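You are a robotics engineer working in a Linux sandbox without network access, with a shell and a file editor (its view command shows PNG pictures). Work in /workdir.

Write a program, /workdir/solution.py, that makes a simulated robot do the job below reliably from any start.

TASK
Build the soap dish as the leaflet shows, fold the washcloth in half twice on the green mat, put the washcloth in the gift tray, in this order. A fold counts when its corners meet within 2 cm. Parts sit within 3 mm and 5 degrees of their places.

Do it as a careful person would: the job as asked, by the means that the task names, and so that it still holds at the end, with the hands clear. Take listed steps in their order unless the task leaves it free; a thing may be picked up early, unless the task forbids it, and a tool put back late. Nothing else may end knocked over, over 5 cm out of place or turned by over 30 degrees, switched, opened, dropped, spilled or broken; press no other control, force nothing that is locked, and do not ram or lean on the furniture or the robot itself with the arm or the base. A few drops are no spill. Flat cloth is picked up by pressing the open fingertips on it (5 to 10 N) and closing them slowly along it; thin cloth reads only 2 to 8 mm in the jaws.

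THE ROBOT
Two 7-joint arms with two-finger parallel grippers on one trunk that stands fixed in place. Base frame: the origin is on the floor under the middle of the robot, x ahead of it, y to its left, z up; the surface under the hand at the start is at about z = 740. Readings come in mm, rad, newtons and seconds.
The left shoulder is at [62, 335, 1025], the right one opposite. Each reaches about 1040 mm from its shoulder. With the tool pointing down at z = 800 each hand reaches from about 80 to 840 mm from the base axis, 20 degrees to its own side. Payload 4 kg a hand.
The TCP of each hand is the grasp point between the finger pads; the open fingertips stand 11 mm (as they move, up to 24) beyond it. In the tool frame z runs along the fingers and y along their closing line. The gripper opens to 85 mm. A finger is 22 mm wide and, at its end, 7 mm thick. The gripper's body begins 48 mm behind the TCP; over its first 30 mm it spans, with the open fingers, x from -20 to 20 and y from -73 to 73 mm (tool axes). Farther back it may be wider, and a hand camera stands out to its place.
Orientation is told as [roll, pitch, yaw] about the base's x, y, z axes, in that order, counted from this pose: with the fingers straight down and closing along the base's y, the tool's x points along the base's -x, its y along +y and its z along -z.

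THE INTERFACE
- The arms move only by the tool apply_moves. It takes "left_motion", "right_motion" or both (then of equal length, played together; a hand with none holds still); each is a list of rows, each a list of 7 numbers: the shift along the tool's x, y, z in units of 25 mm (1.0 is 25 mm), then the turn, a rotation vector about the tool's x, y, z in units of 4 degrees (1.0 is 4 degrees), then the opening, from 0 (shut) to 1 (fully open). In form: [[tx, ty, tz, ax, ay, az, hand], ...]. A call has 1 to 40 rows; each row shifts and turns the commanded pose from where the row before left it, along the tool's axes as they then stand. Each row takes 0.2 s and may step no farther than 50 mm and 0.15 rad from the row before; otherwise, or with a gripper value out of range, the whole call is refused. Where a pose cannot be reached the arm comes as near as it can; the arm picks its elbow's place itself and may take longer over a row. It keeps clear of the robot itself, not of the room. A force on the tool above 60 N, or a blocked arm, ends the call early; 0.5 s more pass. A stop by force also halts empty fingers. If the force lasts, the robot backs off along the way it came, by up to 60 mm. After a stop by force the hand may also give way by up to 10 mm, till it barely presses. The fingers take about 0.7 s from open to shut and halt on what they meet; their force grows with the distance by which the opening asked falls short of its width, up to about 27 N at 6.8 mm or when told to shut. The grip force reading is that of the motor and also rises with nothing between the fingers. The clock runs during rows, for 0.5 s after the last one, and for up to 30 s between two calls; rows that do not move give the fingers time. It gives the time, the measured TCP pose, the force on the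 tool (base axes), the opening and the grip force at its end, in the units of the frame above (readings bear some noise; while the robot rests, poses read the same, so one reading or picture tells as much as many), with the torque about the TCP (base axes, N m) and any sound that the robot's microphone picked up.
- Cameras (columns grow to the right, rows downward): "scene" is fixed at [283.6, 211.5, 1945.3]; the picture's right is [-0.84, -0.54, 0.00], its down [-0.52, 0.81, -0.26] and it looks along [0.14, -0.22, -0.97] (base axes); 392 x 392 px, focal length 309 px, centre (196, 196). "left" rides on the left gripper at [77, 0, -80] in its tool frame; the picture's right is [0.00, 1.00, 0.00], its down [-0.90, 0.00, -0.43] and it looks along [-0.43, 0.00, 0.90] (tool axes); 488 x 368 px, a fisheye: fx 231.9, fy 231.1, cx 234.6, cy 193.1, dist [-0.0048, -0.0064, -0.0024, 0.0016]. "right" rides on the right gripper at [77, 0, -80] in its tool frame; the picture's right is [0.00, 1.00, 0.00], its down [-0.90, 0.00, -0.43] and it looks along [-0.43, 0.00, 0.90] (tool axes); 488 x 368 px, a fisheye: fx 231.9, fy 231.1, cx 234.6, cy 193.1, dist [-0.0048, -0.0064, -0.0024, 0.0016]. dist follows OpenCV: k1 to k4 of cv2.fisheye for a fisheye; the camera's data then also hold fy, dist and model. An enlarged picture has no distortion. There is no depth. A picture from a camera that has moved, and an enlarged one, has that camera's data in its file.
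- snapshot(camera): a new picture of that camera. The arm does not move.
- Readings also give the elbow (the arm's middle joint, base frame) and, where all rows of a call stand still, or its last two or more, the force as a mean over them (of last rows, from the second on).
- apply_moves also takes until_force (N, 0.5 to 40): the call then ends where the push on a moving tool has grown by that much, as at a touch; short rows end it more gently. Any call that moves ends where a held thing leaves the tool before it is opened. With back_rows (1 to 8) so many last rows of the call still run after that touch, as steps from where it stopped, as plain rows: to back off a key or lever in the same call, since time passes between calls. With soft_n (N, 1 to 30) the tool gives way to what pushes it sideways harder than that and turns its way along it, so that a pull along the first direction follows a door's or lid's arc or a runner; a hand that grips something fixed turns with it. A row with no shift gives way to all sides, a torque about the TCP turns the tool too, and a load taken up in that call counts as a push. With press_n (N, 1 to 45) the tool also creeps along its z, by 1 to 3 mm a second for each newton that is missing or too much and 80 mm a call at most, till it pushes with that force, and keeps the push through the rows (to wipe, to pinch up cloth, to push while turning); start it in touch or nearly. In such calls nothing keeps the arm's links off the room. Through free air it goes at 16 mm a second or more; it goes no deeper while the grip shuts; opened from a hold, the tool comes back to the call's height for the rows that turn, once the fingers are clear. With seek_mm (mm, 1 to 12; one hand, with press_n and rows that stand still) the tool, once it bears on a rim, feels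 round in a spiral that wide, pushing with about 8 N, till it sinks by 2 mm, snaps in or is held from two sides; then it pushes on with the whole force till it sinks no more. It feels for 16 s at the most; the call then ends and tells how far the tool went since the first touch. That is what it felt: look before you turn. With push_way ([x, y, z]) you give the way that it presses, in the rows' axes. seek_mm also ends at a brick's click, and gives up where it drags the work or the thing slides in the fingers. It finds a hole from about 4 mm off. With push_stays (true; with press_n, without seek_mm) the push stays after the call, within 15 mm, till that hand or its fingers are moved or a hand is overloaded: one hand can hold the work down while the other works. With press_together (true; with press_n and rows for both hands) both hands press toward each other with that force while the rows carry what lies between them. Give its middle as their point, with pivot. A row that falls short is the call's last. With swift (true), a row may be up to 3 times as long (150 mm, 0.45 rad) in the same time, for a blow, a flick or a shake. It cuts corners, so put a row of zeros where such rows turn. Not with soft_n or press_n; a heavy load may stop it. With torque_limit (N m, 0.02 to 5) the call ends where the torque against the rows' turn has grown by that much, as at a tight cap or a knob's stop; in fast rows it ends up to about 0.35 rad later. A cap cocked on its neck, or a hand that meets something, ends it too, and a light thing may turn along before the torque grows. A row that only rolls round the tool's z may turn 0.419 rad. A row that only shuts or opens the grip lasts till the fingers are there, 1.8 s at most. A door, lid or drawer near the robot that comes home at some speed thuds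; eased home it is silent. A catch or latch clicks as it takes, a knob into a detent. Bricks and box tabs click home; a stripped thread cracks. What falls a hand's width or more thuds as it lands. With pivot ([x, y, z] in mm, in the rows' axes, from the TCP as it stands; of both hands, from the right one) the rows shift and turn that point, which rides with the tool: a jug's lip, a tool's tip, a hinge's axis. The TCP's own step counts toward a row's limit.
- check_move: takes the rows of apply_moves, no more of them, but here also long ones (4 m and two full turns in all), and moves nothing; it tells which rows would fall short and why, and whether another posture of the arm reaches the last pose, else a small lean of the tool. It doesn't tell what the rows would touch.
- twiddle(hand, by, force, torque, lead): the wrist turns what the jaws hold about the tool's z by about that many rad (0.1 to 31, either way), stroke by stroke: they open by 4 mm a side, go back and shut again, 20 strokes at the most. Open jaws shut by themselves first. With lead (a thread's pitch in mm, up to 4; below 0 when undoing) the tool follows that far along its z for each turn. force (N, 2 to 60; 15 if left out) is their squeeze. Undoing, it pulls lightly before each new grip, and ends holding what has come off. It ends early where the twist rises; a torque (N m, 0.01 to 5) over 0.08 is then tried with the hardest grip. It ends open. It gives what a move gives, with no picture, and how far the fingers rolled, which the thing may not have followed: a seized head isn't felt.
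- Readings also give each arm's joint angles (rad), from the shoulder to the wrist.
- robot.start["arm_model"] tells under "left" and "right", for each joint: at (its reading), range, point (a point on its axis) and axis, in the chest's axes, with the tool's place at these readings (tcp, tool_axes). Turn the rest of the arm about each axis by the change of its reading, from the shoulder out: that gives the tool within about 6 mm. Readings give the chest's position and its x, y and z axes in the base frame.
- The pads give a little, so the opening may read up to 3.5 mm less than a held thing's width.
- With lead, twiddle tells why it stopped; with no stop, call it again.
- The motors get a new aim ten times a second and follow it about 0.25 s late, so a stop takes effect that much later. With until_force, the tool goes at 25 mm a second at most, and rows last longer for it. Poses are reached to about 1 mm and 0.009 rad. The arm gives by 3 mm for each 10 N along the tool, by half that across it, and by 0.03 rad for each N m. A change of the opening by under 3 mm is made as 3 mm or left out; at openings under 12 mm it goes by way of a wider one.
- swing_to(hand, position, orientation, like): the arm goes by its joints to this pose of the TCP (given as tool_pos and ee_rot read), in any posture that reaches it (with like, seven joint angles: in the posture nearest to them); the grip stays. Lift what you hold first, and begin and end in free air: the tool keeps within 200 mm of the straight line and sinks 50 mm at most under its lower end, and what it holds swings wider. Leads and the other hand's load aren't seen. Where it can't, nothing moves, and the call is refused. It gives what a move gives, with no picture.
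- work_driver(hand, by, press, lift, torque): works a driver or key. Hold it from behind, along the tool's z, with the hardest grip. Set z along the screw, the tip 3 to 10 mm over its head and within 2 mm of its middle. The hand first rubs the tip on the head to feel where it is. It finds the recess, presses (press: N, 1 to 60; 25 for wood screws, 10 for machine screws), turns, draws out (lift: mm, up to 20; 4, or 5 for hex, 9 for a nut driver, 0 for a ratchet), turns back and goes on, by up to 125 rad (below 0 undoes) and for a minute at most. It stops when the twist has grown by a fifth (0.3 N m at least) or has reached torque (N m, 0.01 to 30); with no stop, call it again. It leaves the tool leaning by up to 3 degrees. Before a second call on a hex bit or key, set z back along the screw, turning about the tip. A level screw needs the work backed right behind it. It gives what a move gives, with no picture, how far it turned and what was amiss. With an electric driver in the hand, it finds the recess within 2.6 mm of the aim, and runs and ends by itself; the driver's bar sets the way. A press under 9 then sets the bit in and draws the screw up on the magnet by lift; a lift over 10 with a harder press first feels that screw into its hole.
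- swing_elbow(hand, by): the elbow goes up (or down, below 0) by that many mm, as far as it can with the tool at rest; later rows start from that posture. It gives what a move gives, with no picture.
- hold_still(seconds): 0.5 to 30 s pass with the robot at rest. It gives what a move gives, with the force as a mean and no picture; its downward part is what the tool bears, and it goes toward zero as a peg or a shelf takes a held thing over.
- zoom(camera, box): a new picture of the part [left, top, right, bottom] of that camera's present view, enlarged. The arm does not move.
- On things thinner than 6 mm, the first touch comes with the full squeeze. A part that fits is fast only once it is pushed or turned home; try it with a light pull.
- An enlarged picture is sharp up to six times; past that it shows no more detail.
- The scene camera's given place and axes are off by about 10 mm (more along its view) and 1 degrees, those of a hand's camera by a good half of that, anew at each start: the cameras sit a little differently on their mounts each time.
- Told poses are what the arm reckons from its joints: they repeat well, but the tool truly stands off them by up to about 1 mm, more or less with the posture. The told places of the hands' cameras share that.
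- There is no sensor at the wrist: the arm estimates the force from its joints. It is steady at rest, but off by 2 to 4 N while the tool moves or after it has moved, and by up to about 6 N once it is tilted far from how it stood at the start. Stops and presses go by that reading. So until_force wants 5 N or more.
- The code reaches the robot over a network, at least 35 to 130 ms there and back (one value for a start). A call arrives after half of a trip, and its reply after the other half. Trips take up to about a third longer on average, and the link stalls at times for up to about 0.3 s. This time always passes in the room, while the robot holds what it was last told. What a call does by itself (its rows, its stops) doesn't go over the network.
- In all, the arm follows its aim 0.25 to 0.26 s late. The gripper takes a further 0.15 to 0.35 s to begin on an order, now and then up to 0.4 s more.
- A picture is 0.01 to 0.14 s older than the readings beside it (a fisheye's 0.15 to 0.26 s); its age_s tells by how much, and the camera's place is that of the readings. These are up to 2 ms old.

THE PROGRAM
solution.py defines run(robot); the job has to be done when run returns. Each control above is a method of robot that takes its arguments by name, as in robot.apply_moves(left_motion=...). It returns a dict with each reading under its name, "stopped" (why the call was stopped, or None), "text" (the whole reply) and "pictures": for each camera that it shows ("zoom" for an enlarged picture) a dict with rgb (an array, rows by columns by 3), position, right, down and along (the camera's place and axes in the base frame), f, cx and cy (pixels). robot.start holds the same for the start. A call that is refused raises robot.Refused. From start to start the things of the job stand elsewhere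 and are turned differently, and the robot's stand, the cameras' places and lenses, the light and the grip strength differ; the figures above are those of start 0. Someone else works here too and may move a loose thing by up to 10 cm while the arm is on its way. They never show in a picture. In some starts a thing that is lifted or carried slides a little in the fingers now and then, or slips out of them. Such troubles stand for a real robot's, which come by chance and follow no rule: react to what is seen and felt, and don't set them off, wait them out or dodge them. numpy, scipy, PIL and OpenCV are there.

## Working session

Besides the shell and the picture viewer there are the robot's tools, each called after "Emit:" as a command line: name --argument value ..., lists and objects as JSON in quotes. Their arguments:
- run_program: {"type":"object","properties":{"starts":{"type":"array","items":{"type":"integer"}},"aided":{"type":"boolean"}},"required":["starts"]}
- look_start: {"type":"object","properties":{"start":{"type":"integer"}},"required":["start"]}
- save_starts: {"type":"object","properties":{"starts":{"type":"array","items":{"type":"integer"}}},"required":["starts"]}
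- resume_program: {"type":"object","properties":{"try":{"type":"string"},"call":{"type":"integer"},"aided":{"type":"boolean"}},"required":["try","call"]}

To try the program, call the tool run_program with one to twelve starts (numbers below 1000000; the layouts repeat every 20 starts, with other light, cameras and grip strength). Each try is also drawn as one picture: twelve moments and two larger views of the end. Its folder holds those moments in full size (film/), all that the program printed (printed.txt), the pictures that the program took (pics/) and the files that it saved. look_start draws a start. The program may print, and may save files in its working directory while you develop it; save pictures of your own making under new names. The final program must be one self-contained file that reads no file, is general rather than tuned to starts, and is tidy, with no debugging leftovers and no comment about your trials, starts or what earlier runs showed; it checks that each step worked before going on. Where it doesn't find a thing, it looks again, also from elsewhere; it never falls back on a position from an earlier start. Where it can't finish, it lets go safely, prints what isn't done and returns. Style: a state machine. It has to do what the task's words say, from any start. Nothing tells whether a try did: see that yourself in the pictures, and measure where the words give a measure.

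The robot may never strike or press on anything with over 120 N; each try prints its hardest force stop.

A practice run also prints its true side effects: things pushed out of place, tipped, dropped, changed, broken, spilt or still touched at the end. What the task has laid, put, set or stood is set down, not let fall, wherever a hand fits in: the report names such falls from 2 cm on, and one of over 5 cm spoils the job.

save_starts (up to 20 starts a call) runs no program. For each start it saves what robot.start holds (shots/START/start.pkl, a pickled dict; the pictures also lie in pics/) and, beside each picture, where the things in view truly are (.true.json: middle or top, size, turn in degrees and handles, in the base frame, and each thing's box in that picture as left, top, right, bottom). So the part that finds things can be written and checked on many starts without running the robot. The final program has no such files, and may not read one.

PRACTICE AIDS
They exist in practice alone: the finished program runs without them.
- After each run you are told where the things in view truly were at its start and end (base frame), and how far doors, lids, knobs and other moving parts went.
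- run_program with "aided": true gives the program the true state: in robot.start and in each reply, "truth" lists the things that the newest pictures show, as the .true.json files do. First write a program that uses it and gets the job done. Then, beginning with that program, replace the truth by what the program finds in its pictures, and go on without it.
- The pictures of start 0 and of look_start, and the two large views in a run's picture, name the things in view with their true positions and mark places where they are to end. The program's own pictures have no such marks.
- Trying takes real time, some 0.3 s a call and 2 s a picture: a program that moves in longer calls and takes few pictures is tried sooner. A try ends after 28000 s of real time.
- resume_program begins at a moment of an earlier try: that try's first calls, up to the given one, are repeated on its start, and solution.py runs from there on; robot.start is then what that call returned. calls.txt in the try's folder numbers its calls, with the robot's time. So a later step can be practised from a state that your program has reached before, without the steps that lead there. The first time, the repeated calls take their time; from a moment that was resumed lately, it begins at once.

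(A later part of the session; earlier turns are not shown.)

```bash
cd /workdir; ls; wc -l src/*.py; cat src/s10_head.py src/s15_world.py
```

```text
__pycache__
dev
pics
runs
shots
solution.py
src
start0
v
   72 src/s10_head.py
   26 src/s15_world.py
  129 src/s20_vision.py
   89 src/s25_plan.py
  179 src/s27_shapes.py
  118 src/s30_arms.py
  363 src/s40_dish.py
   94 src/s50_outline.py
  226 src/s60_cloth.py
   66 src/s90_job.py
 1362 total
"""Builds the soap dish, folds the washcloth in half twice and lays it in the gift tray.

Lengths are mm and angles rad, in the robot's base frame.
A pose is [x, y, z, roll, pitch, yaw].
"""
import copy
import itertools
import math
from collections import namedtuple

import cv2
import numpy as np
from scipy import ndimage
from scipy.optimize import least_squares
from scipy.spatial.transform import Rotation

PI = math.pi


# ---------------------------------------------------------------- geometry

def pose(x, y, z, yaw=0.0, pitch=0.0, roll=0.0):
    return np.array([x, y, z, roll, pitch, yaw], float)


def raised(place, height):
    return place + pose(0, 0, height)


def axes_of(place):
    """The axes of a thing at this pose, as columns."""
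    return Rotation.from_euler('xyz', place[3:]).as_matrix()


def tool_axes(place):
    """The axes of a tool at this pose, as columns."""
    return axes_of(place) * [-1, 1, -1]


def unit(angle):
    return np.array([math.cos(angle), math.sin(angle)])


def heading(vector):
    return math.atan2(vector[1], vector[0])


def wrap(angle, period=2 * PI):
    return (angle + period / 2) % period - period / 2


def turned(vector, angle):
    c, s = unit(angle)
    return np.asarray(vector) @ np.array([[c, s], [-s, c]])


def length(vector):
    return np.linalg.norm(vector, axis=-1)


def placed(points, place):
    """Points given in a thing's own axes, in the base frame."""
    return points @ axes_of(place).T + place[:3]


def follow(place, start, end):
    """Where a pose goes that is fixed to a thing which moves from start to end."""
    turn = axes_of(end) @ axes_of(start).T
    roll, pitch, yaw = Rotation.from_matrix(turn @ axes_of(place)).as_euler('xyz')
    rough = place[5] + end[5] - start[5]
    return pose(*(end[:3] + turn @ (place[:3] - start[:3])), rough + wrap(yaw - rough), pitch, roll)


# ---------------------------------------------------------------- the robot and the table

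HANDS = ('left', 'right')
SIDE = {'left': 1, 'right': -1}
SHOULDER = {hand: np.array([62.0, 335.0 * SIDE[hand], 1025.0]) for hand in HANDS}
ARM_FOLDED = 250.0              # shoulder to wrist, at the least
ARM_REACH = 712.0               # ... and at the most
HAND_LENGTH = 310.0             # wrist to TCP
FULL_WIDTH = 85.0
CAMERA = np.array([77.0, 0.0, -80.0])
CAMERA_AXES = np.array([[0.0, 1.0, 0.0], [-0.902, 0.0, -0.431], [-0.431, 0.0, 0.902]]).T

MAT = 740.0
MAT_TINT = (-0.36, -0.13)
MAT_GRID = np.array([48.67, 50.53])


def tip_depth(width):
    """How far the fingertips stand beyond the TCP at this opening."""
    return 24.0 - 13.0 * (width / FULL_WIDTH) ** 2.5


class Trouble(Exception):
    """The job can't go on."""
```

```bash
cd /workdir; cat src/s20_vision.py src/s25_plan.py
```

```text
# ---------------------------------------------------------------- pictures

def tints(rgb):
    """Redness and blueness against green; neither changes in shade."""
    logs = np.log(np.asarray(rgb, np.float32) + 3)
    return logs[..., 0] - logs[..., 1], logs[..., 2] - logs[..., 1]


def is_green(rgb):
    red, blue = tints(rgb)
    return (red < -0.15) & (blue < 0.1)


def is_brown(rgb):
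    """The frame's colour, also where it is so bright that its red is clipped."""
    red, blue = tints(rgb)
    return (red > np.where(rgb[..., 0] > 200, 0.2, 0.26)) & (blue < -0.15)


def is_tan(rgb):
    red, blue = tints(rgb)
    return (red > -0.02) & (red < 0.28) & (red - blue > 0.26) & (blue < -0.15) & (rgb[..., 1] > 30)


def is_violet(rgb):
    red, blue = tints(rgb)
    return (red > 0.08) & (blue > 0.2)


def is_pink(rgb):
    red, blue = tints(rgb)
    return (red > 0.12) & (blue > -0.13) & (blue < 0.7 * red) & (rgb[..., 0] > 40)


def is_glaring(rgb):
    """The cloth's colour where it is so bright that its red is clipped."""
    red, blue = tints(rgb)
    return (rgb[..., 1] > 175) & (red > -0.08) & (blue > -0.08)


def is_white(rgb):
    red, blue = tints(rgb)
    return (red > -0.12) & (red < 0.13) & (abs(blue + 0.04) < 0.14) & (rgb[..., 1] > 60)


def is_pale(rgb):
    """A slat's colour, also where it glares."""
    red, blue = tints(rgb)
    return is_tan(rgb) & ~is_brown(rgb) | (rgb[..., 1] > 190) & (red > -0.12) & (red < 0.2) & (blue < 0.1)


def is_part(rgb):
    return is_pale(rgb) | is_violet(rgb)


def is_goods(rgb):
    return is_tan(rgb) | is_violet(rgb) | is_pink(rgb)


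def is_nothing(rgb):
    return np.zeros(rgb.shape[:-1], bool)


def rays_meet(boxes, eye, points):
    """Which rays from the eye through the points meet any of the boxes."""
    rays = (points - eye)[:, None, :]
    rays = np.where(abs(rays) < 1e-9, 1e-9, rays)
    first, second = (boxes[:, 0] - eye) / rays, (boxes[:, 1] - eye) / rays
    enter, leave = np.minimum(first, second).max(2), np.maximum(first, second).min(2)
    return ((enter < leave) & (leave > 0)).any(1)


class View:
    """An enlarged picture with its camera and the gripper before it.

    mount is the camera's true shift and turn from its told place; gains undo its colour cast.
    """

    def __init__(self, picture, mount, gains, tool, width):
        self.tool, self.width = tool, width
        self.rgb = cv2.GaussianBlur(picture['rgb'].astype(np.float32), (0, 0), 0.6) * gains
        self.focal = picture['f']
        self.centre = np.array([picture['cx'], picture['cy']]) - 0.5
        self.told_eye = np.array(picture['position'], float)
        self.told_axes = np.column_stack([picture['right'], picture['down'], picture['along']])
        self.remount(mount)

    def remount(self, mount):
        self.eye = self.told_eye + self.told_axes @ mount[:3]
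        self.axes = self.told_axes @ Rotation.from_rotvec(mount[3:]).as_matrix()

    def project(self, points):
        local = (points - self.eye) @ self.axes
        return self.centre + self.focal * local[..., :2] / np.maximum(local[..., 2:], 1.0)

    def shows(self, points):
        """Which points lie within the picture."""
        pixels = self.project(points)
        return ((pixels > 4) & (pixels < np.array(self.rgb.shape[1::-1]) - 5)).all(-1)

    def on_level(self, pixels, z):
        """Where the rays through these pixels meet the level z."""
        rays = np.column_stack([(pixels - self.centre) / self.focal, np.ones(len(pixels))]) @ self.axes.T
        return self.eye + rays * (z - self.eye[2]) / rays[:, 2:]

    def behind_fingers(self, points):
        """Which points the camera's own gripper hides."""
        axes, inner, tip = tool_axes(self.tool), self.width / 2 - 0.3, tip_depth(self.width) + 2
        boxes = [[[-12.5, side * inner, -100], [12.5, side * (inner + 14), tip]] for side in (-1, 1)]
        boxes += [[[-20, side * (inner + 2), -100], [20, side * 80, tip - 35]] for side in (-1, 1)]
        boxes.append([[-40, -40, -150], [22, 40, -46]])
        return rays_meet(np.sort(boxes, axis=1), (self.eye - self.tool[:3]) @ axes, (points - self.tool[:3]) @ axes)

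    def without(self, parts):
        """This view with the parts blanked out."""
        hidden = np.zeros(self.rgb.shape[:2], np.uint8)
        for shape, place in parts:
            corners = placed(shape.points + 1.5 * np.sign(shape.points), place)
            cv2.fillConvexPoly(hidden, cv2.convexHull(self.project(corners).round().astype(np.int32)), 1)
        view = copy.copy(self)
        view.rgb = np.where(hidden[..., None], np.float32('nan'), self.rgb)
        return view

    def colours(self, pixels):
        """The colours at these pixels; black outside the picture."""
        grid = pixels.astype(np.float32)
        return cv2.remap(self.rgb, grid[..., 0], grid[..., 1], cv2.INTER_LINEAR)


# ---------------------------------------------------------------- plans: pictures seen from straight above

class Plan:
    """A view redrawn as a square map of the level z; rows run along x and columns along y."""

    def __init__(self, view, centre, half, z, grain=1.0):
        self.grain = grain
        self.origin = np.asarray(centre[:2], float) - half
        steps = np.arange(round(2 * half / grain)) * grain
        self.xy = self.origin + np.stack(np.meshgrid(steps, steps, indexing='ij'), -1)
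        self.pixels = view.project(np.dstack([self.xy, np.full(self.xy.shape[:2], z)]))
        self.rgb = view.colours(self.pixels)
        self.seen = np.pad(self.rgb[1:-1, 1:-1].any(2), 1)

    def disc(self, radius):
        size = 2 * round(radius / self.grain) + 1
        return cv2.getStructuringElement(cv2.MORPH_ELLIPSE, (size, size))

    def grown(self, mask, by):
        change = cv2.dilate if by > 0 else cv2.erode
        return change(mask.astype(np.uint8), self.disc(abs(by))) > 0

    def patches(self, mask):
        """The connected patches of a mask, the largest first."""
        labels, count = ndimage.label(mask)
        return sorted((labels == label + 1 for label in range(count)), key=np.sum, reverse=True)


def tight_box(points):
    """The middle, the direction of the long sides, the length and the width of the least box round points."""
    middle, size, degrees = cv2.minAreaRect(points.astype(np.float32))
    return np.array(middle), math.radians(degrees) + PI / 2 * (size[0] < size[1]), max(size), min(size)


def near_edge(view):
    """Where the mat begins along x."""
    plan = Plan(view, view.eye, 320, MAT, 2.0)
    return plan.xy[plan.grown(is_green(plan.rgb), -4).sum(1) > 20, 0, 0].min() - 4


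def grid_marks(view):
    """Pixels that lie on the mat's printed lines, and for each the axis that its line crosses."""
    plan = Plan(view, view.eye, 0.75 * (view.eye[2] - MAT), MAT, 0.5)
    bare = plan.grown(plan.grown(is_green(cv2.blur(plan.rgb, (5, 5))), 1), -7)
    shade = np.log(plan.rgb.sum(2) + 10)
    pixels, axes = [], []
    for axis in range(2):
        ridge = -ndimage.gaussian_filter1d(ndimage.uniform_filter1d(shade, 50, 1 - axis), 2.0, axis, order=2)
        ridge *= ndimage.minimum_filter1d(bare, 50, 1 - axis)
        if not ridge.any():
            continue
        peaks = (ridge == ndimage.maximum_filter1d(ridge, 61, axis)) & (ridge > 2.5 * ridge[ridge != 0].std())
        peaks &= np.indices(peaks.shape)[1 - axis] % 30 == 0
        pixels.extend(plan.pixels[peaks])
        axes.extend([axis] * peaks.sum())
    return np.reshape(pixels, (-1, 2)), np.array(axes, int)


def fit_mount(views):
    """Finds how a camera sits on its hand from views of the mat's grid. Gives None if they don't tell."""
    marks = [grid_marks(view) for view in views]
    if min(np.bincount(axes, minlength=2).min() for _, axes in marks) < 8:
        return None

    def offsets(mount, origin):
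        found = []
        for view, (pixels, axes) in zip(views, marks):
            view.remount(mount)
            across = view.on_level(pixels, MAT)[np.arange(len(axes)), axes]
            found.append(wrap(across - origin[axes], MAT_GRID[axes]))
        return np.concatenate(found)

    axes = np.concatenate([axes for _, axes in marks])
    phases = np.exp(2j * PI * offsets(np.zeros(6), np.zeros(2)) / MAT_GRID[axes])
    origin = [np.angle(phases[axes == axis].sum()) / (2 * PI) * MAT_GRID[axis] for axis in range(2)]
    guess = np.r_[np.zeros(6), origin]
    for tolerance in (6.0, 2.0, 0.6):
        guess = least_squares(lambda x: np.r_[offsets(x[:6], x[6:]), x[:3] / 30, x[3:6] * 20], guess,
                              loss='cauchy', f_scale=tolerance, x_scale=[1, 1, 1, 0.005, 0.005, 0.005, 1, 1]).x
    print('mount', guess[:3].round(2), np.degrees(guess[3:6]).round(2), len(axes), np.median(abs(offsets(guess[:6], guess[6:]))).round(2))  #DEV
    return guess[:6] if np.median(abs(offsets(guess[:6], guess[6:]))) < 1.0 else None


def fit_gains(views):
    """The factors on red, green and blue that give the mat its plain colour."""
    red, blue = np.median(tints(np.concatenate([view.rgb[is_green(view.rgb)] for view in views])), axis=1)
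    return np.exp([MAT_TINT[0] - red, 0, MAT_TINT[1] - blue]).astype(np.float32)
```

```bash
cd /workdir; cat src/s27_shapes.py src/s30_arms.py
```

```text
# ---------------------------------------------------------------- rigid things

class Shape:
    """A rigid thing made of boxes (pairs of opposite corners), with tests for three kinds of colour:
    its own, that of its background, and that of things which may cover it.
    Its outline is trusted only above the height lowest.
    """

    def __init__(self, boxes, colour, backing, cover, spacing, lowest=-math.inf):
        self.boxes = np.sort(np.array(boxes, float), axis=1)
        self.colour, self.backing, self.cover = colour, backing, cover
        self.half, self.top = self.boxes[:, 1, :2].max(0), self.boxes[:, 1, 2].max()
        points, ways = [], []
        for box, axis in itertools.product(self.boxes, range(3)):
            count = math.ceil((box[1, axis] - box[0, axis]) / spacing)
            steps = box[0, axis] + (np.arange(count) + 0.5) / count * (box[1, axis] - box[0, axis])
            for one, other in itertools.product(box[:, (axis + 1) % 3], box[:, (axis + 2) % 3]):
                edge = np.column_stack([steps, np.full(count, one), np.full(count, other)])
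                points.append(np.roll(edge, axis, axis=1))
                ways.append(np.tile(np.eye(3)[axis], (count, 1)))
        points, ways = np.concatenate(points), np.concatenate(ways)
        keep = points[:, 2] > lowest
        self.points, self.ways = points[keep], ways[keep]

    def outline(self, view, place):
        """Points of the outline that the view shows, and the outward ways there, in the shape's axes."""
        eye = (view.eye - place[:3]) @ axes_of(place)
        outward = np.cross(self.ways, self.points - eye)
        outward /= length(outward)[:, None] + 1e-9
        before, after = (rays_meet(self.boxes, eye, self.points + step * outward) for step in (-0.2, 0.2))
        outward *= np.where(before, 1, -1)[:, None]
        points, outward = self.points[before != after], outward[before != after]
        beyond = placed(points + 1.5 * outward, place)
        shown = (rays_meet(self.boxes, eye, points - 1.5 * outward) & ~rays_meet(self.boxes, eye, points + 1.5 * outward)
                 & ~view.behind_fingers(beyond) & view.shows(beyond))
        return points[shown], outward[shown]

    def stencils(self, yaw, grain):
        """Filters that average a plan over the shape's footprint, turned by yaw, and over a band around it."""
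        count = math.ceil((length(self.boxes[..., :2]).max() + 14) / grain)
        local = turned(np.stack(np.mgrid[-count:count + 1, -count:count + 1], -1) * grain, -yaw)[..., None, :]
        gap = np.maximum(self.boxes[:, 0, :2] - local, local - self.boxes[:, 1, :2]).max(-1).min(-1)
        return [(part / part.sum()).astype(np.float32) for part in (gap <= 0, (gap > 5) & (gap < 11))]

    def candidates(self, view, centre, half, z):
        """Rough poses at the height z at which the view shows something like this shape, the likeliest first."""
        grain = 2.0 if self.boxes.max() < 100 else 4.0
        plan = Plan(view, centre, half, z + self.top, grain)
        blank = np.isnan(plan.rgb[..., 0])
        masks = [np.where(blank, 0.6, test(plan.rgb) | self.cover(plan.rgb)).astype(np.float32)
                 for test in (self.colour, self.backing)]
        yaws = np.arange(36) * PI / 36
        scores = np.array([sum(cv2.filter2D(mask, -1, stencil, borderType=cv2.BORDER_CONSTANT)
                               for mask, stencil in zip(masks, self.stencils(yaw, grain))) - 1 for yaw in yaws])
        best, found = cv2.GaussianBlur(scores.max(0), (0, 0), 0.8), []
        while best.max() > 0.45 and len(found) < 16:
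            cell = np.unravel_index(best.argmax(), best.shape)
            found.append(pose(*plan.xy[cell], z, yaws[scores[:, cell[0], cell[1]].argmax()]))
            local = abs(turned(plan.xy - plan.xy[cell], -found[-1][5]))
            best[(local < self.half + [15, 7]).all(-1)] = 0
        return found

    def edges(self, view, place, reach):
        """Pairs the outline with the edges of the shape's colour that lie within reach of it.

        Gives the points, their outward ways, the edges' pixels, the ways in the picture (a pixel's width
        long, in mm), and which points have an edge. Points under a cover are left out.
        """
        points, outward = self.outline(view, place)
        if len(points) < 12:
            return None
        pixels = view.project(placed(points, place))
        ways = view.project(placed(points + outward, place)) - pixels
        scale = length(ways)[:, None] + 1e-9
        ways /= scale
        margin = 3
        half = int(np.clip(reach * np.median(scale), 2, 60)) + margin
        steps = np.arange(-half, half + 1)
        middle = steps[margin:-margin]
        strips = view.colours(pixels[:, None] + steps[None, :, None] * ways[:, None])
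        blank = ndimage.maximum_filter1d(np.isnan(strips[..., 0]), 2 * margin + 1)[:, margin:-margin]
        strips = np.nan_to_num(strips)
        tint = np.stack(tints(strips), -1)
        score = length(tint[:, 4:] - tint[:, :-4])[:, 1:-1] * (1 - 0.5 * abs(middle) / half)
        score *= self.colour(strips)[:, :-2 * margin] & self.backing(strips)[:, 2 * margin:] & ~blank
        best, found = score.argmax(1), score.max(1) > 0.08
        hues = strips[np.arange(len(points))[:, None], best[:, None] + np.arange(2 * margin + 1)]
        hues -= hues.mean(-1, keepdims=True)
        contrast = hues[:, :1] - hues[:, -1:]
        share = ((hues - hues[:, -1:]) * contrast).sum(-1) / ((contrast ** 2).sum(-1) + 1e-9)
        offset = middle[best] - margin - 0.5 + np.clip(share, 0, 1).sum(1)
        bare = found | ~(self.cover(strips[:, half]) | blank[:, half - margin])
        return [part[bare] for part in (points, outward, pixels + offset[:, None] * ways, ways / scale, found)]

    def fit(self, view, guess, slack, reach, partly=False):
        """Moves a pose till the outline lies on the picture's edges; slack tells how far each part may be off.

        Gives the pose and a grade from 0 to 1: the share of the outline that matches, as a mean over its
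        four sides or, if the shape is only partly in sight, over all that shows.
        """
        def misses(change):
            return ((view.project(placed(points, guess + change * slack)) - edges) * ways).sum(1)

        change = np.zeros(6)
        for span in (reach, reach, reach / 2, 2.0, 1.2):
            pairs = self.edges(view, guess + change * slack, span)
            if pairs is None or pairs[-1].sum() < 12:
                return guess, 0.0
            points, outward, edges, ways, found = pairs
            tolerance = max(span / 2, 1.8 * np.median(length(ways)))
            for _ in range(5):
                miss = misses(change)
                slopes = np.column_stack([(misses(change + 1e-3 * step) - miss) / 1e-3 for step in np.eye(6)])
                weighted = slopes.T * found / (1 + (2 * miss / tolerance) ** 2)
                change -= np.linalg.solve(weighted @ slopes + np.eye(6), weighted @ miss + change)
        matched = found & (abs(misses(change)) < tolerance + 0.1)
        sides = np.round(np.arctan2(outward[:, 1], outward[:, 0]) / (PI / 2)) % 4
        shares = [matched[sides == side].mean() if (sides == side).sum() >= 5 else 0.0 for side in range(4)]
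        return guess + change * slack, matched.mean() if partly else np.mean(shares)

    def find(self, view, centre, half, z, slack):
        """All poses about a centre at which the view shows this shape."""
        fits = [self.fit(view, guess, slack, 8.0) for guess in self.candidates(view, centre, half, z)]
        return [place for place, grade in fits if grade > GOOD_GRADE]


def block(size, colour, spacing, lowest=-math.inf):
    half = np.array(size) / 2
    return Shape([[-half, half]], colour, lambda rgb: ~colour(rgb), is_nothing, spacing, lowest)


def frame_boxes():
    boxes = []
    for side in (-1, 1):
        boxes.append([[-81, side * 34.3, 0], [81, side * 39, 17]])
        boxes.append([[-81, side * 22.2, 0], [81, side * 34.3, POCKET_FLOOR]])
        boxes.append([[side * 69, -22.2, 0], [side * 79, 22.2, 8.8]])
        for start, end in zip([-81] + [u + 6.8 for u in POCKETS], [u - 6.8 for u in POCKETS] + [81]):
            boxes.append([[start, side * 22.2, POCKET_FLOOR], [end, side * 34.3, 17]])
    return boxes


POCKETS = (-65, -39, -13, 13, 39, 65)
POCKET_FLOOR = 10.0
TRAY_FLOOR = 745.0
FRAME = Shape(frame_boxes(), is_brown, is_green, is_part, 2.0, lowest=9.5)
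TRAY = Shape([[[-134, -109, 0], [134, 109, 24]]], is_white, is_green, is_goods, 5.0, lowest=5)
SLAT = block((66.6, 11.8, 18), is_tan, 1.0)
SEATED_SLAT = block((66.6, 11.8, 18), is_pale, 1.0, lowest=0)
TOPPLED_SLAT = block((66.6, 17.8, 12), is_tan, 1.0)
SOAP = block((77.4, 51.4, 25), is_violet, 1.5)

GOOD_GRADE = 0.6
LYING = pose(20, 20, 0.2, 0.3)              # slack of a thing that lies flat at a known height
KNOWN = pose(0.3, 0.3, 0.2, 0.004)           # ... that has just been measured
LOOSE = pose(20, 20, 4, 0.3, 0.1)           # ... that may lie on something
GRIPPED = pose(10, 10, 0.1, 0.01, 0.005)    # ... that sits in the fingers as it was taken
SLIPPED = pose(10, 10, 4, 0.01, 0.2)        # ... that has moved in them


Part = namedtuple('Part', 'shape place')


def best_fit(view, shapes, guess):
    """The part, of any of these shapes, that best matches a view near a guessed pose, and its grade."""
    fits = [(shape, *shape.fit(view, guess, LOOSE, 8.0)) for shape in shapes]
    return max(((Part(shape, place), grade * (place[2] - shape.top > MAT - 9)) for shape, place, grade in fits),
               key=lambda fit: fit[1])


def seat(frame, pocket):
    """The pose of a slat in this pocket of the frame."""
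    return pose(*placed(np.array([pocket, 0, POCKET_FLOOR + SLAT.top]), frame), frame[5] + PI / 2)


def soap_seat(frame):
    return raised(frame, POCKET_FLOOR + 2 * SLAT.top + SOAP.top)


# ---------------------------------------------------------------- arms

def bearing(hand, point):
    return heading(np.asarray(point[:2]) - SHOULDER[hand][:2])


def wrist_yaw(hand, point, yaw, period=PI):
    """Of the yaws that differ from this one by whole periods, the one in the middle of the wrist's range."""
    middle = bearing(hand, point) + PI
    return middle + wrap(yaw - middle, period)


def shortfall(hand, place):
    """How far the wrist would have to be beyond its reach, outward or inward, at this pose."""
    span = length(place[:3] - HAND_LENGTH * tool_axes(place)[:, 2] - SHOULDER[hand])
    return max(span - ARM_REACH, ARM_FOLDED - span, 0.0)


def lookout(point, height, yaw, pitch=0.2):
    """The pose that puts the hand's camera this high over a point of the mat."""
    place = pose(point[0], point[1], MAT + height, yaw, pitch)
    place[:3] -= tool_axes(place) @ CAMERA
    return place


def within_reach(hand, place):
    """This pose, pitched no more than the arm needs to reach it, or as helps most."""
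    options = [place + pose(0, 0, 0, pitch=pitch) for pitch in sorted(np.arange(-11, 12) * 0.05, key=abs)]
    return min(options, key=lambda option: shortfall(hand, option))


class Arms:
    """Both arms with their grippers and cameras."""

    def __init__(self, robot):
        self.robot = robot
        self.reading = robot.hold_still(seconds=0.5)
        self.asked = {hand: min(self.width(hand), FULL_WIDTH) for hand in HANDS}
        self.mount = {hand: np.zeros(6) for hand in HANDS}
        self.gains = {hand: np.ones(3, np.float32) for hand in HANDS}
        self.lens = {hand: robot.snapshot(camera=hand)['pictures'][hand] for hand in HANDS}

    def width(self, hand):
        return self.reading[hand + '_width']

    def place(self, hand):
        """The measured pose, with a yaw that counts the wrist's whole turns."""
        point = self.reading[hand + '_tool_pos']
        roll, pitch, yaw = self.reading[hand + '_ee_rot']
        rough = PI + bearing(hand, point) - SIDE[hand] * self.reading[hand + '_joint angles'][6]
        return pose(*point, rough + wrap(yaw - rough), pitch, roll)

    def play(self, paths, **options):
        """Plays (pose, width) paths of equal length. Gives the reason if that was stopped."""
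        for first in range(0, len(next(iter(paths.values()))), 40):
            motions = {}
            for hand, path in paths.items():
                before, rows = self.place(hand), []
                for place, width in path[first:first + 40]:
                    axes = tool_axes(before)
                    shift = (place[:3] - before[:3]) @ axes / 25
                    turn = Rotation.from_matrix(axes.T @ tool_axes(place)).as_rotvec(degrees=True) / 4
                    rows.append([*shift.tolist(), *turn.tolist(), float(width) / FULL_WIDTH])
                    before, self.asked[hand] = place, width
                motions[hand + '_motion'] = rows
            self.reading = self.robot.apply_moves(**motions, **options)
            for line in self.reading['text'].split('\n'):  #DEV
                if any(w in line for w in ('reach', 'heard', 'sound', 'left the', 'blocked', 'above')): print('  !!', line[:170])  #DEV
            if self.reading['stopped']:
                return self.reading['stopped']
            if any(length(self.place(hand)[:3] - path[:first + 40][-1][0][:3]) > 15 for hand, path in paths.items()):
                return 'fell short'
        return None

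    def move(self, routes, width=None, step=40.0, rest=0, **options):
        """Takes each hand along straight lines through its poses, in step with the other hand."""
        paths = {hand: [] for hand in routes}
        starts = {hand: self.place(hand) for hand in routes}
        for goals in zip(*routes.values()):
            legs = {hand: goal - starts[hand] for hand, goal in zip(routes, goals)}
            count = math.ceil(max(max(length(leg[:3]) / step, length(leg[3:]) / 0.12, 1) for leg in legs.values()))
            for hand, leg in legs.items():
                opening = self.asked[hand] if width is None else width
                paths[hand] += [(starts[hand] + leg * (row + 1) / count, opening) for row in range(count)]
                starts[hand] = starts[hand] + leg
        return self.play({hand: path + path[-1:] * rest for hand, path in paths.items()}, **options)

    def go(self, hand, *goals, **options):
        return self.move({hand: goals}, **options)

    def travel(self, hand, goal, **options):
        """Goes to a pose, rising first if it lies higher and coming down last if it lies lower."""
        start = self.place(hand)
        climb = goal[2] - start[2]
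        corner = raised(start, min(climb, 40)) if climb > 0 else raised(goal, min(-climb, 40))
        return self.go(hand, corner, goal, **options)

    def grip(self, hand, *widths, **options):
        return self.play({hand: [(self.place(hand), width) for width in widths]}, **options)

    def swing(self, hand, goal):
        """Goes to a pose by the joints, ending with the elbow up and the wrist in the middle of its range."""
        self.reading = self.robot.swing_to(hand=hand, position=goal[:3].tolist(), orientation=goal[3:].tolist(),
                                           like=[0, 0.4, 0, 1.5, 0, 1.2, 0])

    def look(self, hand, point, radius):
        """An enlarged view of what lies within the radius of a point."""
        place, lens = self.place(hand), self.lens[hand]
        local = ((np.asarray(point[:3]) - place[:3]) @ tool_axes(place) - CAMERA) @ CAMERA_AXES
        off_axis = math.atan2(length(local[:2]), local[2])
        centre = [lens['cx'], lens['cy']] + lens['f'] * off_axis * unit(heading(local))
        half = min(lens['f'] * math.atan2(radius, length(local)), 170.0)
        centre = np.clip(centre, half + 8, np.array(lens['rgb'].shape[1::-1]) - half - 8)
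        reply = self.robot.zoom(camera=hand, box=np.r_[centre - half, centre + half].tolist())
        self.truth = reply.get('truth')  #DEV
        return View(reply['pictures']['zoom'], self.mount[hand], self.gains[hand], place, self.width(hand))
```

```bash
cd /workdir; cat src/s40_dish.py
```

```text
# ---------------------------------------------------------------- the soap dish

READY = {'left': pose(430, 230, 1000, PI), 'right': pose(430, -330, 1000, PI)}
PARKED = {'left': pose(330, 400, 1000, PI), 'right': pose(330, -400, 1000, PI)}
CARRY = 776.0                   # a part's underside clears the tray's rim and the other parts
RIM = FRAME.top - POCKET_FLOOR  # how deep the pockets are
HOVER = 38.0                    # how far over a grasp the hand stops to look

# A grip turns the hand by turn against the part, shuts from opening to size and reaches bite below the
# part's top; along and across set it off from the part's middle. Each list has its best grip first.
Grip = namedtuple('Grip', 'turn size opening bite along across lean', defaults=(0, 0, 0))
GRIPS = {
    SLAT: [Grip(0, 12, 22, 7), Grip(0, 12, 17, 7), Grip(0, 12, 17, 7, 14), Grip(0, 12, 17, 7, -14),
           Grip(PI / 2, 67, 75, 7)],
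    TOPPLED_SLAT: [Grip(PI / 2, 67, 77, 6, lean=-0.5), Grip(PI / 2, 67, 77, 3, lean=0.8)],
    SOAP: [Grip(0, 52, 66, 16), Grip(0, 52, 59, 12), Grip(PI / 2, 78, 85, 14)],
}
ASKEW_GRIPS = [Grip(0, 14, 30, 7), Grip(PI / 2, 67, 85, 7), Grip(0, 14, 30, 7, 16), Grip(0, 14, 30, 7, -16)]
PAIR_GRIPS = [Grip(PI / 2, 67, 85, 7, across=side * 10) for side in (1, -1)]

# A lump is what shows of a slat that lies askew, or of two that touch.
Lump = namedtuple('Lump', 'place width')


def grip_spot(place, grip, height=0.0):
    return placed(np.array([grip.along, grip.across, height]), place)


def grasp_pose(part, grip):
    """The right tool's pose for this grip, leaning if it has to reach."""
    tips = grip_spot(part.place, grip, part.shape.top - grip.bite)
    depth = tip_depth(grip.size)
    grasp = pose(*tips[:2], tips[2] + depth, wrist_yaw('right', tips, part.place[5] + grip.turn), grip.lean)
    if not grip.lean:
        grasp = within_reach('right', grasp)
    grasp[:3] = tips - depth * tool_axes(grasp)[:, 2]
    return grasp


def tool_for(tool, part, goal):
    """The right tool's pose that brings a part which it holds to the goal, or to the goal turned end for end."""
    moved = follow(tool, part, goal)
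    return follow(tool, part, goal + pose(0, 0, 0, wrist_yaw('right', moved, moved[5]) - moved[5]))


def outside(points, centre, yaw, half):
    """How far points lie outside an upright box of these half sizes; below zero if they are within it."""
    return (abs(turned(points[..., :2] - centre[:2], -yaw)) - half).max(-1)


def outside_fingers(points, place, grip):
    return outside(points, grip_spot(place, grip), place[5] + grip.turn, [11, grip.opening / 2 + 12])


class DishStates:
    """The states that build the dish, all with the right hand. Each returns the next state."""

    def scan(self, spots, height):
        """Views from over these spots, one after the other."""
        for spot in spots:
            place = within_reach('right', lookout([max(spot[0], 350), spot[1]], height, PI))
            if shortfall('right', place) < 10:
                self.arms.travel('right', place, width=FULL_WIDTH, rest=2)
                yield self.arms.look('right', [*spot, MAT], 1.1 * height)

    def look_down(self, thing, yaw):
        """A close view from over a thing, with the seated slats blanked out of it."""
        yaw = wrist_yaw('right', thing, yaw)
        self.arms.travel('right', within_reach('right', lookout(thing, 170, yaw, 0.0)), width=FULL_WIDTH, rest=2)
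        return self.arms.look('right', [*thing[:2], MAT + 20], 115).without(self.seated_slats())

    def locate(self, shape, near):
        """Finds the frame or the tray on the mat, looking first where it was last seen."""
        spots = ([] if near is None else [near[:2]]) + [(x, y) for x in (560, 400, 700) for y in (-280, -80, -450)]
        for view in self.scan(spots, 340 if shape is TRAY else 280):
            found = shape.find(view, view.eye, 330, MAT, LYING)
            if found:
                place = found[0]
                if near is not None:
                    place[5] = near[5] + wrap(place[5] - near[5], PI)
                return place
        raise Trouble('the tray was not found' if shape is TRAY else 'the frame was not found')

    def view_frame(self):
        """Measures the frame from above, searching for it if it has been moved."""
        for _ in range(3):
            view = self.look_down(self.frame, self.frame[5] + PI / 2)
            frame, grade = FRAME.fit(view, self.frame, LYING, 6.0)
            print('    frame', (frame - self.frame)[[0, 1, 2]].round(1), 'grade %.2f' % grade)  #DEV
            if grade > GOOD_GRADE:
                self.frame = frame
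                return view
            self.frame = self.locate(FRAME, self.frame)
        raise Trouble('the frame could not be measured')

    def seated_slats(self):
        return [Part(SLAT, seat(self.frame, pocket)) for pocket in POCKETS if pocket not in self.empty]

    def is_seated(self, view, pocket):
        goal = seat(self.frame, pocket)
        slat, grade = SEATED_SLAT.fit(view, goal, LYING, 2.5, partly=True)
        print('    seated?', pocket, ((slat - goal)[:3] @ axes_of(goal)).round(1), (slat - goal)[5].round(3), '%.2f' % grade)  #DEV
        return grade > 0.5 and length(slat[:2] - goal[:2]) < 2.2 and abs(slat[5] - goal[5]) < 0.05

    def inspect_dish(self):
        """Looks at the dish and goes on with whatever it lacks."""
        view = self.view_frame()
        if self.just_set and self.is_seated(view, self.empty[0]):
            self.empty.pop(0)
        self.just_set = False
        if self.empty:
            self.lump = self.nearest_lump(view.without(self.seated_slats()), self.frame, 150)
            in_way = self.lump and outside(self.lump.place, self.frame, self.frame[5], FRAME.half) < 28
            return self.grab_lump if in_way else self.find_parts
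        return self.inspect_soap

    def inspect_soap(self):
        view, goal = self.arms.look('right', raised(self.frame, 40), 100), soap_seat(self.frame)
        soap, grade = SOAP.fit(view, goal, LYING, 10.0)
        print('    soap', (soap - goal).round(2), grade)  #DEV
        if grade < GOOD_GRADE:
            return self.find_parts
        if length(soap[:2] - goal[:2]) < 1.8 and abs(soap[5] - goal[5]) < 0.05:
            self.done.add('dish')
            return self.plan_work
        self.parts = [Part(SOAP, soap)]
        return self.pick_part

    def over_tray(self, points, margin=0.0):
        return outside(points, self.tray, self.tray[5], TRAY.half) < margin

    def nearest_lump(self, view, centre, half):
        """The slat-sized patch of wood that lies nearest a centre, or None."""
        plan = Plan(view, centre, half, MAT + 20)
        wood = is_pale(plan.rgb) & (is_tan(plan.rgb) | ~self.over_tray(plan.xy, 25))
        wood &= view.on_level(plan.pixels.reshape(-1, 2), MAT)[:, 0].reshape(wood.shape) > self.edge + 2
        wood = plan.grown(plan.grown(wood, -3), 3)
        joined = wood | plan.grown(wood, 12) & np.isnan(plan.rgb[..., 0])
        joined = wood | plan.grown(plan.grown(joined, -5), 5)
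        lumps = []
        for patch in plan.patches(joined):
            middle, yaw, long, wide = tight_box(plan.xy[patch])
            whole = plan.seen[plan.grown(patch, 2)].all()
            print('    patch', middle.round(), round(yaw, 2), round(long), round(wide)) if long > 20 else 0  #DEV
            if whole and 35 < long < 100 and 8 < wide < 60 and all(length(middle - ghost) > 15 for ghost in self.ghosts):
                lumps.append(Lump(pose(*middle, MAT + 20, yaw), wide))
        return min(lumps, key=lambda lump: length(lump.place[:2] - centre[:2]), default=None)

    def loose_parts(self, view):
        """The soap and the slats that a view shows to lie free."""
        view, parts = view.without(self.seated_slats() if self.empty else []), []
        for shapes in ([SOAP], [SLAT, TOPPLED_SLAT]):
            for guess in shapes[0].candidates(view, view.eye, 230, MAT + 3 + shapes[0].top):
                part, grade = best_fit(view, shapes, guess)
                taken = [other.place[:2] for other in parts] + self.ghosts
                if grade > GOOD_GRADE and all(length(part.place[:2] - other) > 10 for other in taken):
                    parts.append(part)
        return parts

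    def wanted(self):
        return [part for part in self.parts if (part.shape is SOAP) != bool(self.empty)]

    def find_parts(self):
        """Looks for the next part in the tray, then by the frame, then farther round them."""
        middle = (self.tray[:2] + self.frame[:2]) / 2
        around = [middle + offset for offset in ([0, 0], [0, 200], [0, -200], [230, 0], [-120, 170], [-120, -170])]
        for number, view in enumerate(self.scan([self.tray[:2], self.frame[:2] + [40, 0]] + around, 250)):
            self.parts = self.loose_parts(view)
            if number == 0:
                tray, grade = TRAY.fit(view, self.tray, LYING, 8.0)
                print('    tray', (tray - self.tray)[:2].round(1), 'grade %.2f' % grade, len(self.parts))  #DEV
                self.tray = tray if grade > GOOD_GRADE else self.locate(TRAY, self.tray)
                self.stock = self.parts
            if self.wanted():
                return self.pick_part
            self.lump = self.empty and self.nearest_lump(view.without(self.seated_slats()), view.eye, 170)
            if self.lump:
                return self.grab_lump
        if self.ghosts:
            self.ghosts = []
            return self.inspect_dish
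        raise Trouble('a slat was not found' if self.empty else 'the soap was not found')

    def obstacles(self, but):
        """Points on the edges of the tray, the dish and the loose parts, but for a part at one place."""
        loose = [part for part in self.stock + self.parts if length(part.place[:2] - but[:2]) > 10]
        things = [Part(TRAY, self.tray), Part(FRAME, self.frame)] + self.seated_slats() + loose
        return np.concatenate([placed(shape.points, place) for shape, place in things])

    def failures(self, place, grip):
        return sum(grip == old and length(place[:2] - spot[:2]) < 15 for spot, old in self.failed_grips)

    def merit(self, part, grip):
        """Rates a grip by the room for its fingers, the arm's reach, its rank and how often it has failed."""
        grasp, points = grasp_pose(part, grip), self.obstacles(part.place)
        points = points[points[:, 2] > min(part.place[2] + part.shape.top - grip.bite - 3, MAT + 20)]
        room = outside_fingers(points, part.place, grip).min()
        reach = max(shortfall('right', raised(grasp, height)) for height in (0, HOVER))
        rank = GRIPS[part.shape].index(grip)
        return min(room, 2) - reach - 3 * abs(grasp[4] - grip.lean) - 0.7 * rank - 8 * self.failures(part.place, grip)

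    def close_look(self, rough, grip):
        """Hovers over a part and gives it as it truly lies; None for a part that is gone or a slat that lies askew."""
        self.arms.travel('right', raised(grasp_pose(rough, grip), HOVER), width=max(grip.opening, 30), rest=2)
        view = self.arms.look('right', rough.place, 65)
        (shape, place), grade = best_fit(view, [SOAP] if rough.shape is SOAP else [SLAT, TOPPLED_SLAT], rough.place)
        print('    close', '%.2f' % grade, place.round(2), shape.top, tuple(np.round(grip, 1).tolist()))  #DEV
        floor = TRAY_FLOOR if self.over_tray(place) else MAT
        if grade > 0.7 and abs(place[2] - shape.top - floor) < 5 and abs(place[4]) < 0.08:
            return Part(shape, shape.fit(view, pose(*place[:2], floor + shape.top, place[5]), LYING, 3.0)[0])
        return Part(shape, place) if shape is SOAP and grade > GOOD_GRADE else None

    def pick_part(self):
        """Takes whichever wanted part gives the best grip."""
        rough, grip = max(((part, grip) for part in self.wanted() for grip in GRIPS[part.shape]),
                          key=lambda choice: self.merit(*choice))
        part = self.close_look(rough, grip)
        if part and part.shape is not rough.shape and not self.failures(part.place, grip):
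            self.failed_grips.append((part.place, grip))
            self.parts = [part]
            return self.pick_part
        if part and part.shape is rough.shape and self.take(part, grip):
            if part.shape is TOPPLED_SLAT or abs(self.holding - grip.size) > 2.5:
                return self.put_aside
            return self.set_soap if part.shape is SOAP else self.set_slat
        self.failed_grips.append((rough.place, grip))
        if rough.shape is not SOAP and (part is None or len(self.failed_grips) > 2):
            self.lump = Lump(rough.place, 0)
            return self.grab_lump
        return self.inspect_dish

    def grab_lump(self):
        """Takes a slat that lies askew or against another, reaching as low as what lies round it allows."""
        rough = self.lump.place
        lump = self.nearest_lump(self.look_down(rough, rough[5]), rough, 90)
        if lump is None or length(lump.place[:2] - rough[:2]) > 25:
            self.ghosts.append(rough[:2])
            return self.find_parts
        points, floor = self.obstacles(lump.place), TRAY_FLOOR if self.over_tray(lump.place) else MAT
        levels = {grip: points[outside_fingers(points, lump.place, grip) < -2, 2].max(initial=floor + 2) + 1.5
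                  for grip in (PAIR_GRIPS if lump.width > 25 else []) + ASKEW_GRIPS}
        grip = min(levels, key=lambda grip: levels[grip] + 30 * self.failures(lump.place, grip) + list(levels).index(grip))
        print('    lump', lump.place.round(2), round(lump.width), tuple(np.round(grip, 1).tolist()), levels[grip].round())  #DEV
        part = Part(SLAT, pose(*lump.place[:2], levels[grip] + grip.bite - SLAT.top, lump.place[5]))
        self.arms.travel('right', raised(grasp_pose(part, grip), HOVER), width=grip.opening)
        if self.take(part, grip):
            return self.put_aside
        self.failed_grips.append((lump.place, grip))
        return self.inspect_dish

    def take(self, part, grip):
        """Goes down round a part, shuts the fingers on it and lifts it. Tells whether they hold it."""
        arms, grasp, shut = self.arms, grasp_pose(part, grip), max(grip.size - 14, 0)
        arms.go('right', raised(grasp, 24), width=grip.opening, rest=1)
        arms.go('right', grasp, step=3, until_force=7)
        landed = arms.place('right')[2] > grasp[2] + 0.6 * grip.bite
        if not landed:
            arms.grip('right', shut)
        print('    take', (arms.place('right')[2] - grasp[2]).round(1), arms.width('right'))  #DEV
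        if landed or arms.width('right') < shut + 7:
            arms.grip('right', grip.opening)
            arms.go('right', raised(grasp, HOVER))
            return False
        self.held, self.held_by, self.holding, self.misses = part, arms.place('right'), arms.width('right'), 0
        arms.go('right', raised(self.held_by, max(CARRY + part.shape.top - part.place[2], 15)), step=15, rest=2)
        if self.still_holds():
            self.failed_grips = []
        return self.still_holds()

    def still_holds(self):
        if self.holding and self.arms.width('right') < self.arms.asked['right'] + 6:
            print('    LOST', self.arms.width('right'))  #DEV
            self.holding = None
        return self.holding is not None

    def let_go(self, gap, rise):
        """Opens the fingers by a gap and draws them straight up."""
        self.arms.grip('right', min(self.arms.width('right') + gap, FULL_WIDTH))
        self.holding = None
        self.arms.go('right', raised(self.arms.place('right'), rise), step=15)

    def measure_held(self):
        """The held part's pose as the camera sees it, or None if that isn't plain to see."""
        shape, tool = self.held.shape, self.arms.place('right')
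        expected = follow(self.held.place, self.held_by, tool)
        view = self.arms.look('right', expected, shape.boxes.max() + 18)
        place, grade = shape.fit(view, expected, GRIPPED, 4.0, partly=True)
        print('    held', ((place - expected)[:3] @ axes_of(expected)).round(1), '%.2f' % grade)  #DEV
        if grade < 0.75:
            slipped, slipped_grade = shape.fit(view, expected, SLIPPED, 14.0, partly=True)
            print('    slipped?', ((slipped - expected)[:3] @ axes_of(expected)).round(1), slipped[4].round(2), '%.2f' % slipped_grade)  #DEV
            if slipped_grade > grade + 0.2:
                place, grade = slipped, slipped_grade
        return place if grade > GOOD_GRADE else None

    def line_up(self, place_in):
        """Brings the held part over its place in the frame and measures both. Gives the tool's pose for
        setting it down, or None if the part is lost, sits badly in the fingers or the frame has been moved.
        """
        arms, goal = self.arms, place_in(self.frame)
        over = raised(tool_for(self.held_by, self.held.place, goal), max(CARRY + self.held.shape.top - goal[2], 12))
        if shortfall('right', over) > 15:
            return None
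        arms.travel('right', over, step=30, rest=2)
        held = self.measure_held() if self.still_holds() else None
        if held is None:
            return None
        view = arms.look('right', (2 * goal + self.frame) / 3, 95).without(self.seated_slats() + [(self.held.shape, held)])
        frame, grade = FRAME.fit(view, self.frame, KNOWN, 2.0, partly=True)
        print('    frame', (frame - self.frame)[[0, 1, 2]].round(1), 'grade %.2f' % grade)  #DEV
        return tool_for(arms.place('right'), held, place_in(frame)) if grade > 0.5 else None

    def set_slat(self):
        """Lowers the slat into the first empty pocket; if it meets the rim, lifts it and aims anew."""
        arms, pocket = self.arms, self.empty[0]
        goal = self.line_up(lambda frame: seat(frame, pocket))
        if goal is None:
            return self.put_aside
        print('    correction', (goal - arms.place('right')).round(2))  #DEV
        arms.go('right', raised(goal, 17), raised(goal, RIM + 3), step=10)
        arms.go('right', raised(goal, -1.5), step=1.7, until_force=5)
        print('    short by', (arms.place('right') - goal).round(1)[:3])  #DEV
        if not self.still_holds():
            return self.put_aside
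        if arms.place('right')[2] - goal[2] > 2.5:
            self.misses += 1
            arms.go('right', raised(goal, 20), step=10)
            return self.set_slat if self.misses < 3 else self.put_aside
        self.let_go(4, 30)
        self.just_set = True
        return self.inspect_dish

    def set_soap(self):
        goal = self.line_up(soap_seat)
        if goal is None:
            return self.put_aside
        self.arms.go('right', raised(goal, 6), step=10)
        self.arms.go('right', raised(goal, -4), step=1.7, until_force=5)
        print('    short by', (self.arms.place('right') - goal).round(1)[:3])  #DEV
        self.let_go(12, 40)
        return self.inspect_dish

    def put_aside(self):
        """Sets the held part down where the tray has most room, to be taken anew; a toppled slat is stood up."""
        if self.still_holds():
            shape, place = self.held
            roll, height = 0.0, shape.top
            if shape is TOPPLED_SLAT:
                roll, height = math.copysign(1.35, self.held_by[4] * math.sin(self.held_by[5] - place[5])), 10.5
            spots = [pose(*placed(np.array([x, y, TRAY_FLOOR - MAT + height]), self.tray), self.tray[5] + turn, 0, roll)
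                     for x in range(-90, 91, 10) for y in range(-70, 71, 10) for turn in (0, PI / 2)]
            tools, points = [tool_for(self.held_by, place, spot) for spot in spots], self.obstacles(place)
            goal = tools[np.argmax([outside(points, spot, spot[5], shape.half + 18).min()
                                    - shortfall('right', raised(tool, HOVER)) for spot, tool in zip(spots, tools)])]
            print('    aside', goal.round(2))  #DEV
            self.arms.travel('right', raised(goal, CARRY + 10 - TRAY_FLOOR), step=30)
            self.arms.go('right', raised(goal, -10), step=3, until_force=6)
            self.let_go(12, HOVER)
            self.stock = self.stock + [Part(shape, follow(place, self.held_by, goal))]
        elif self.arms.place('right')[2] < CARRY + 30:
            self.arms.go('right', raised(self.arms.place('right'), 30))
        return self.inspect_dish
```

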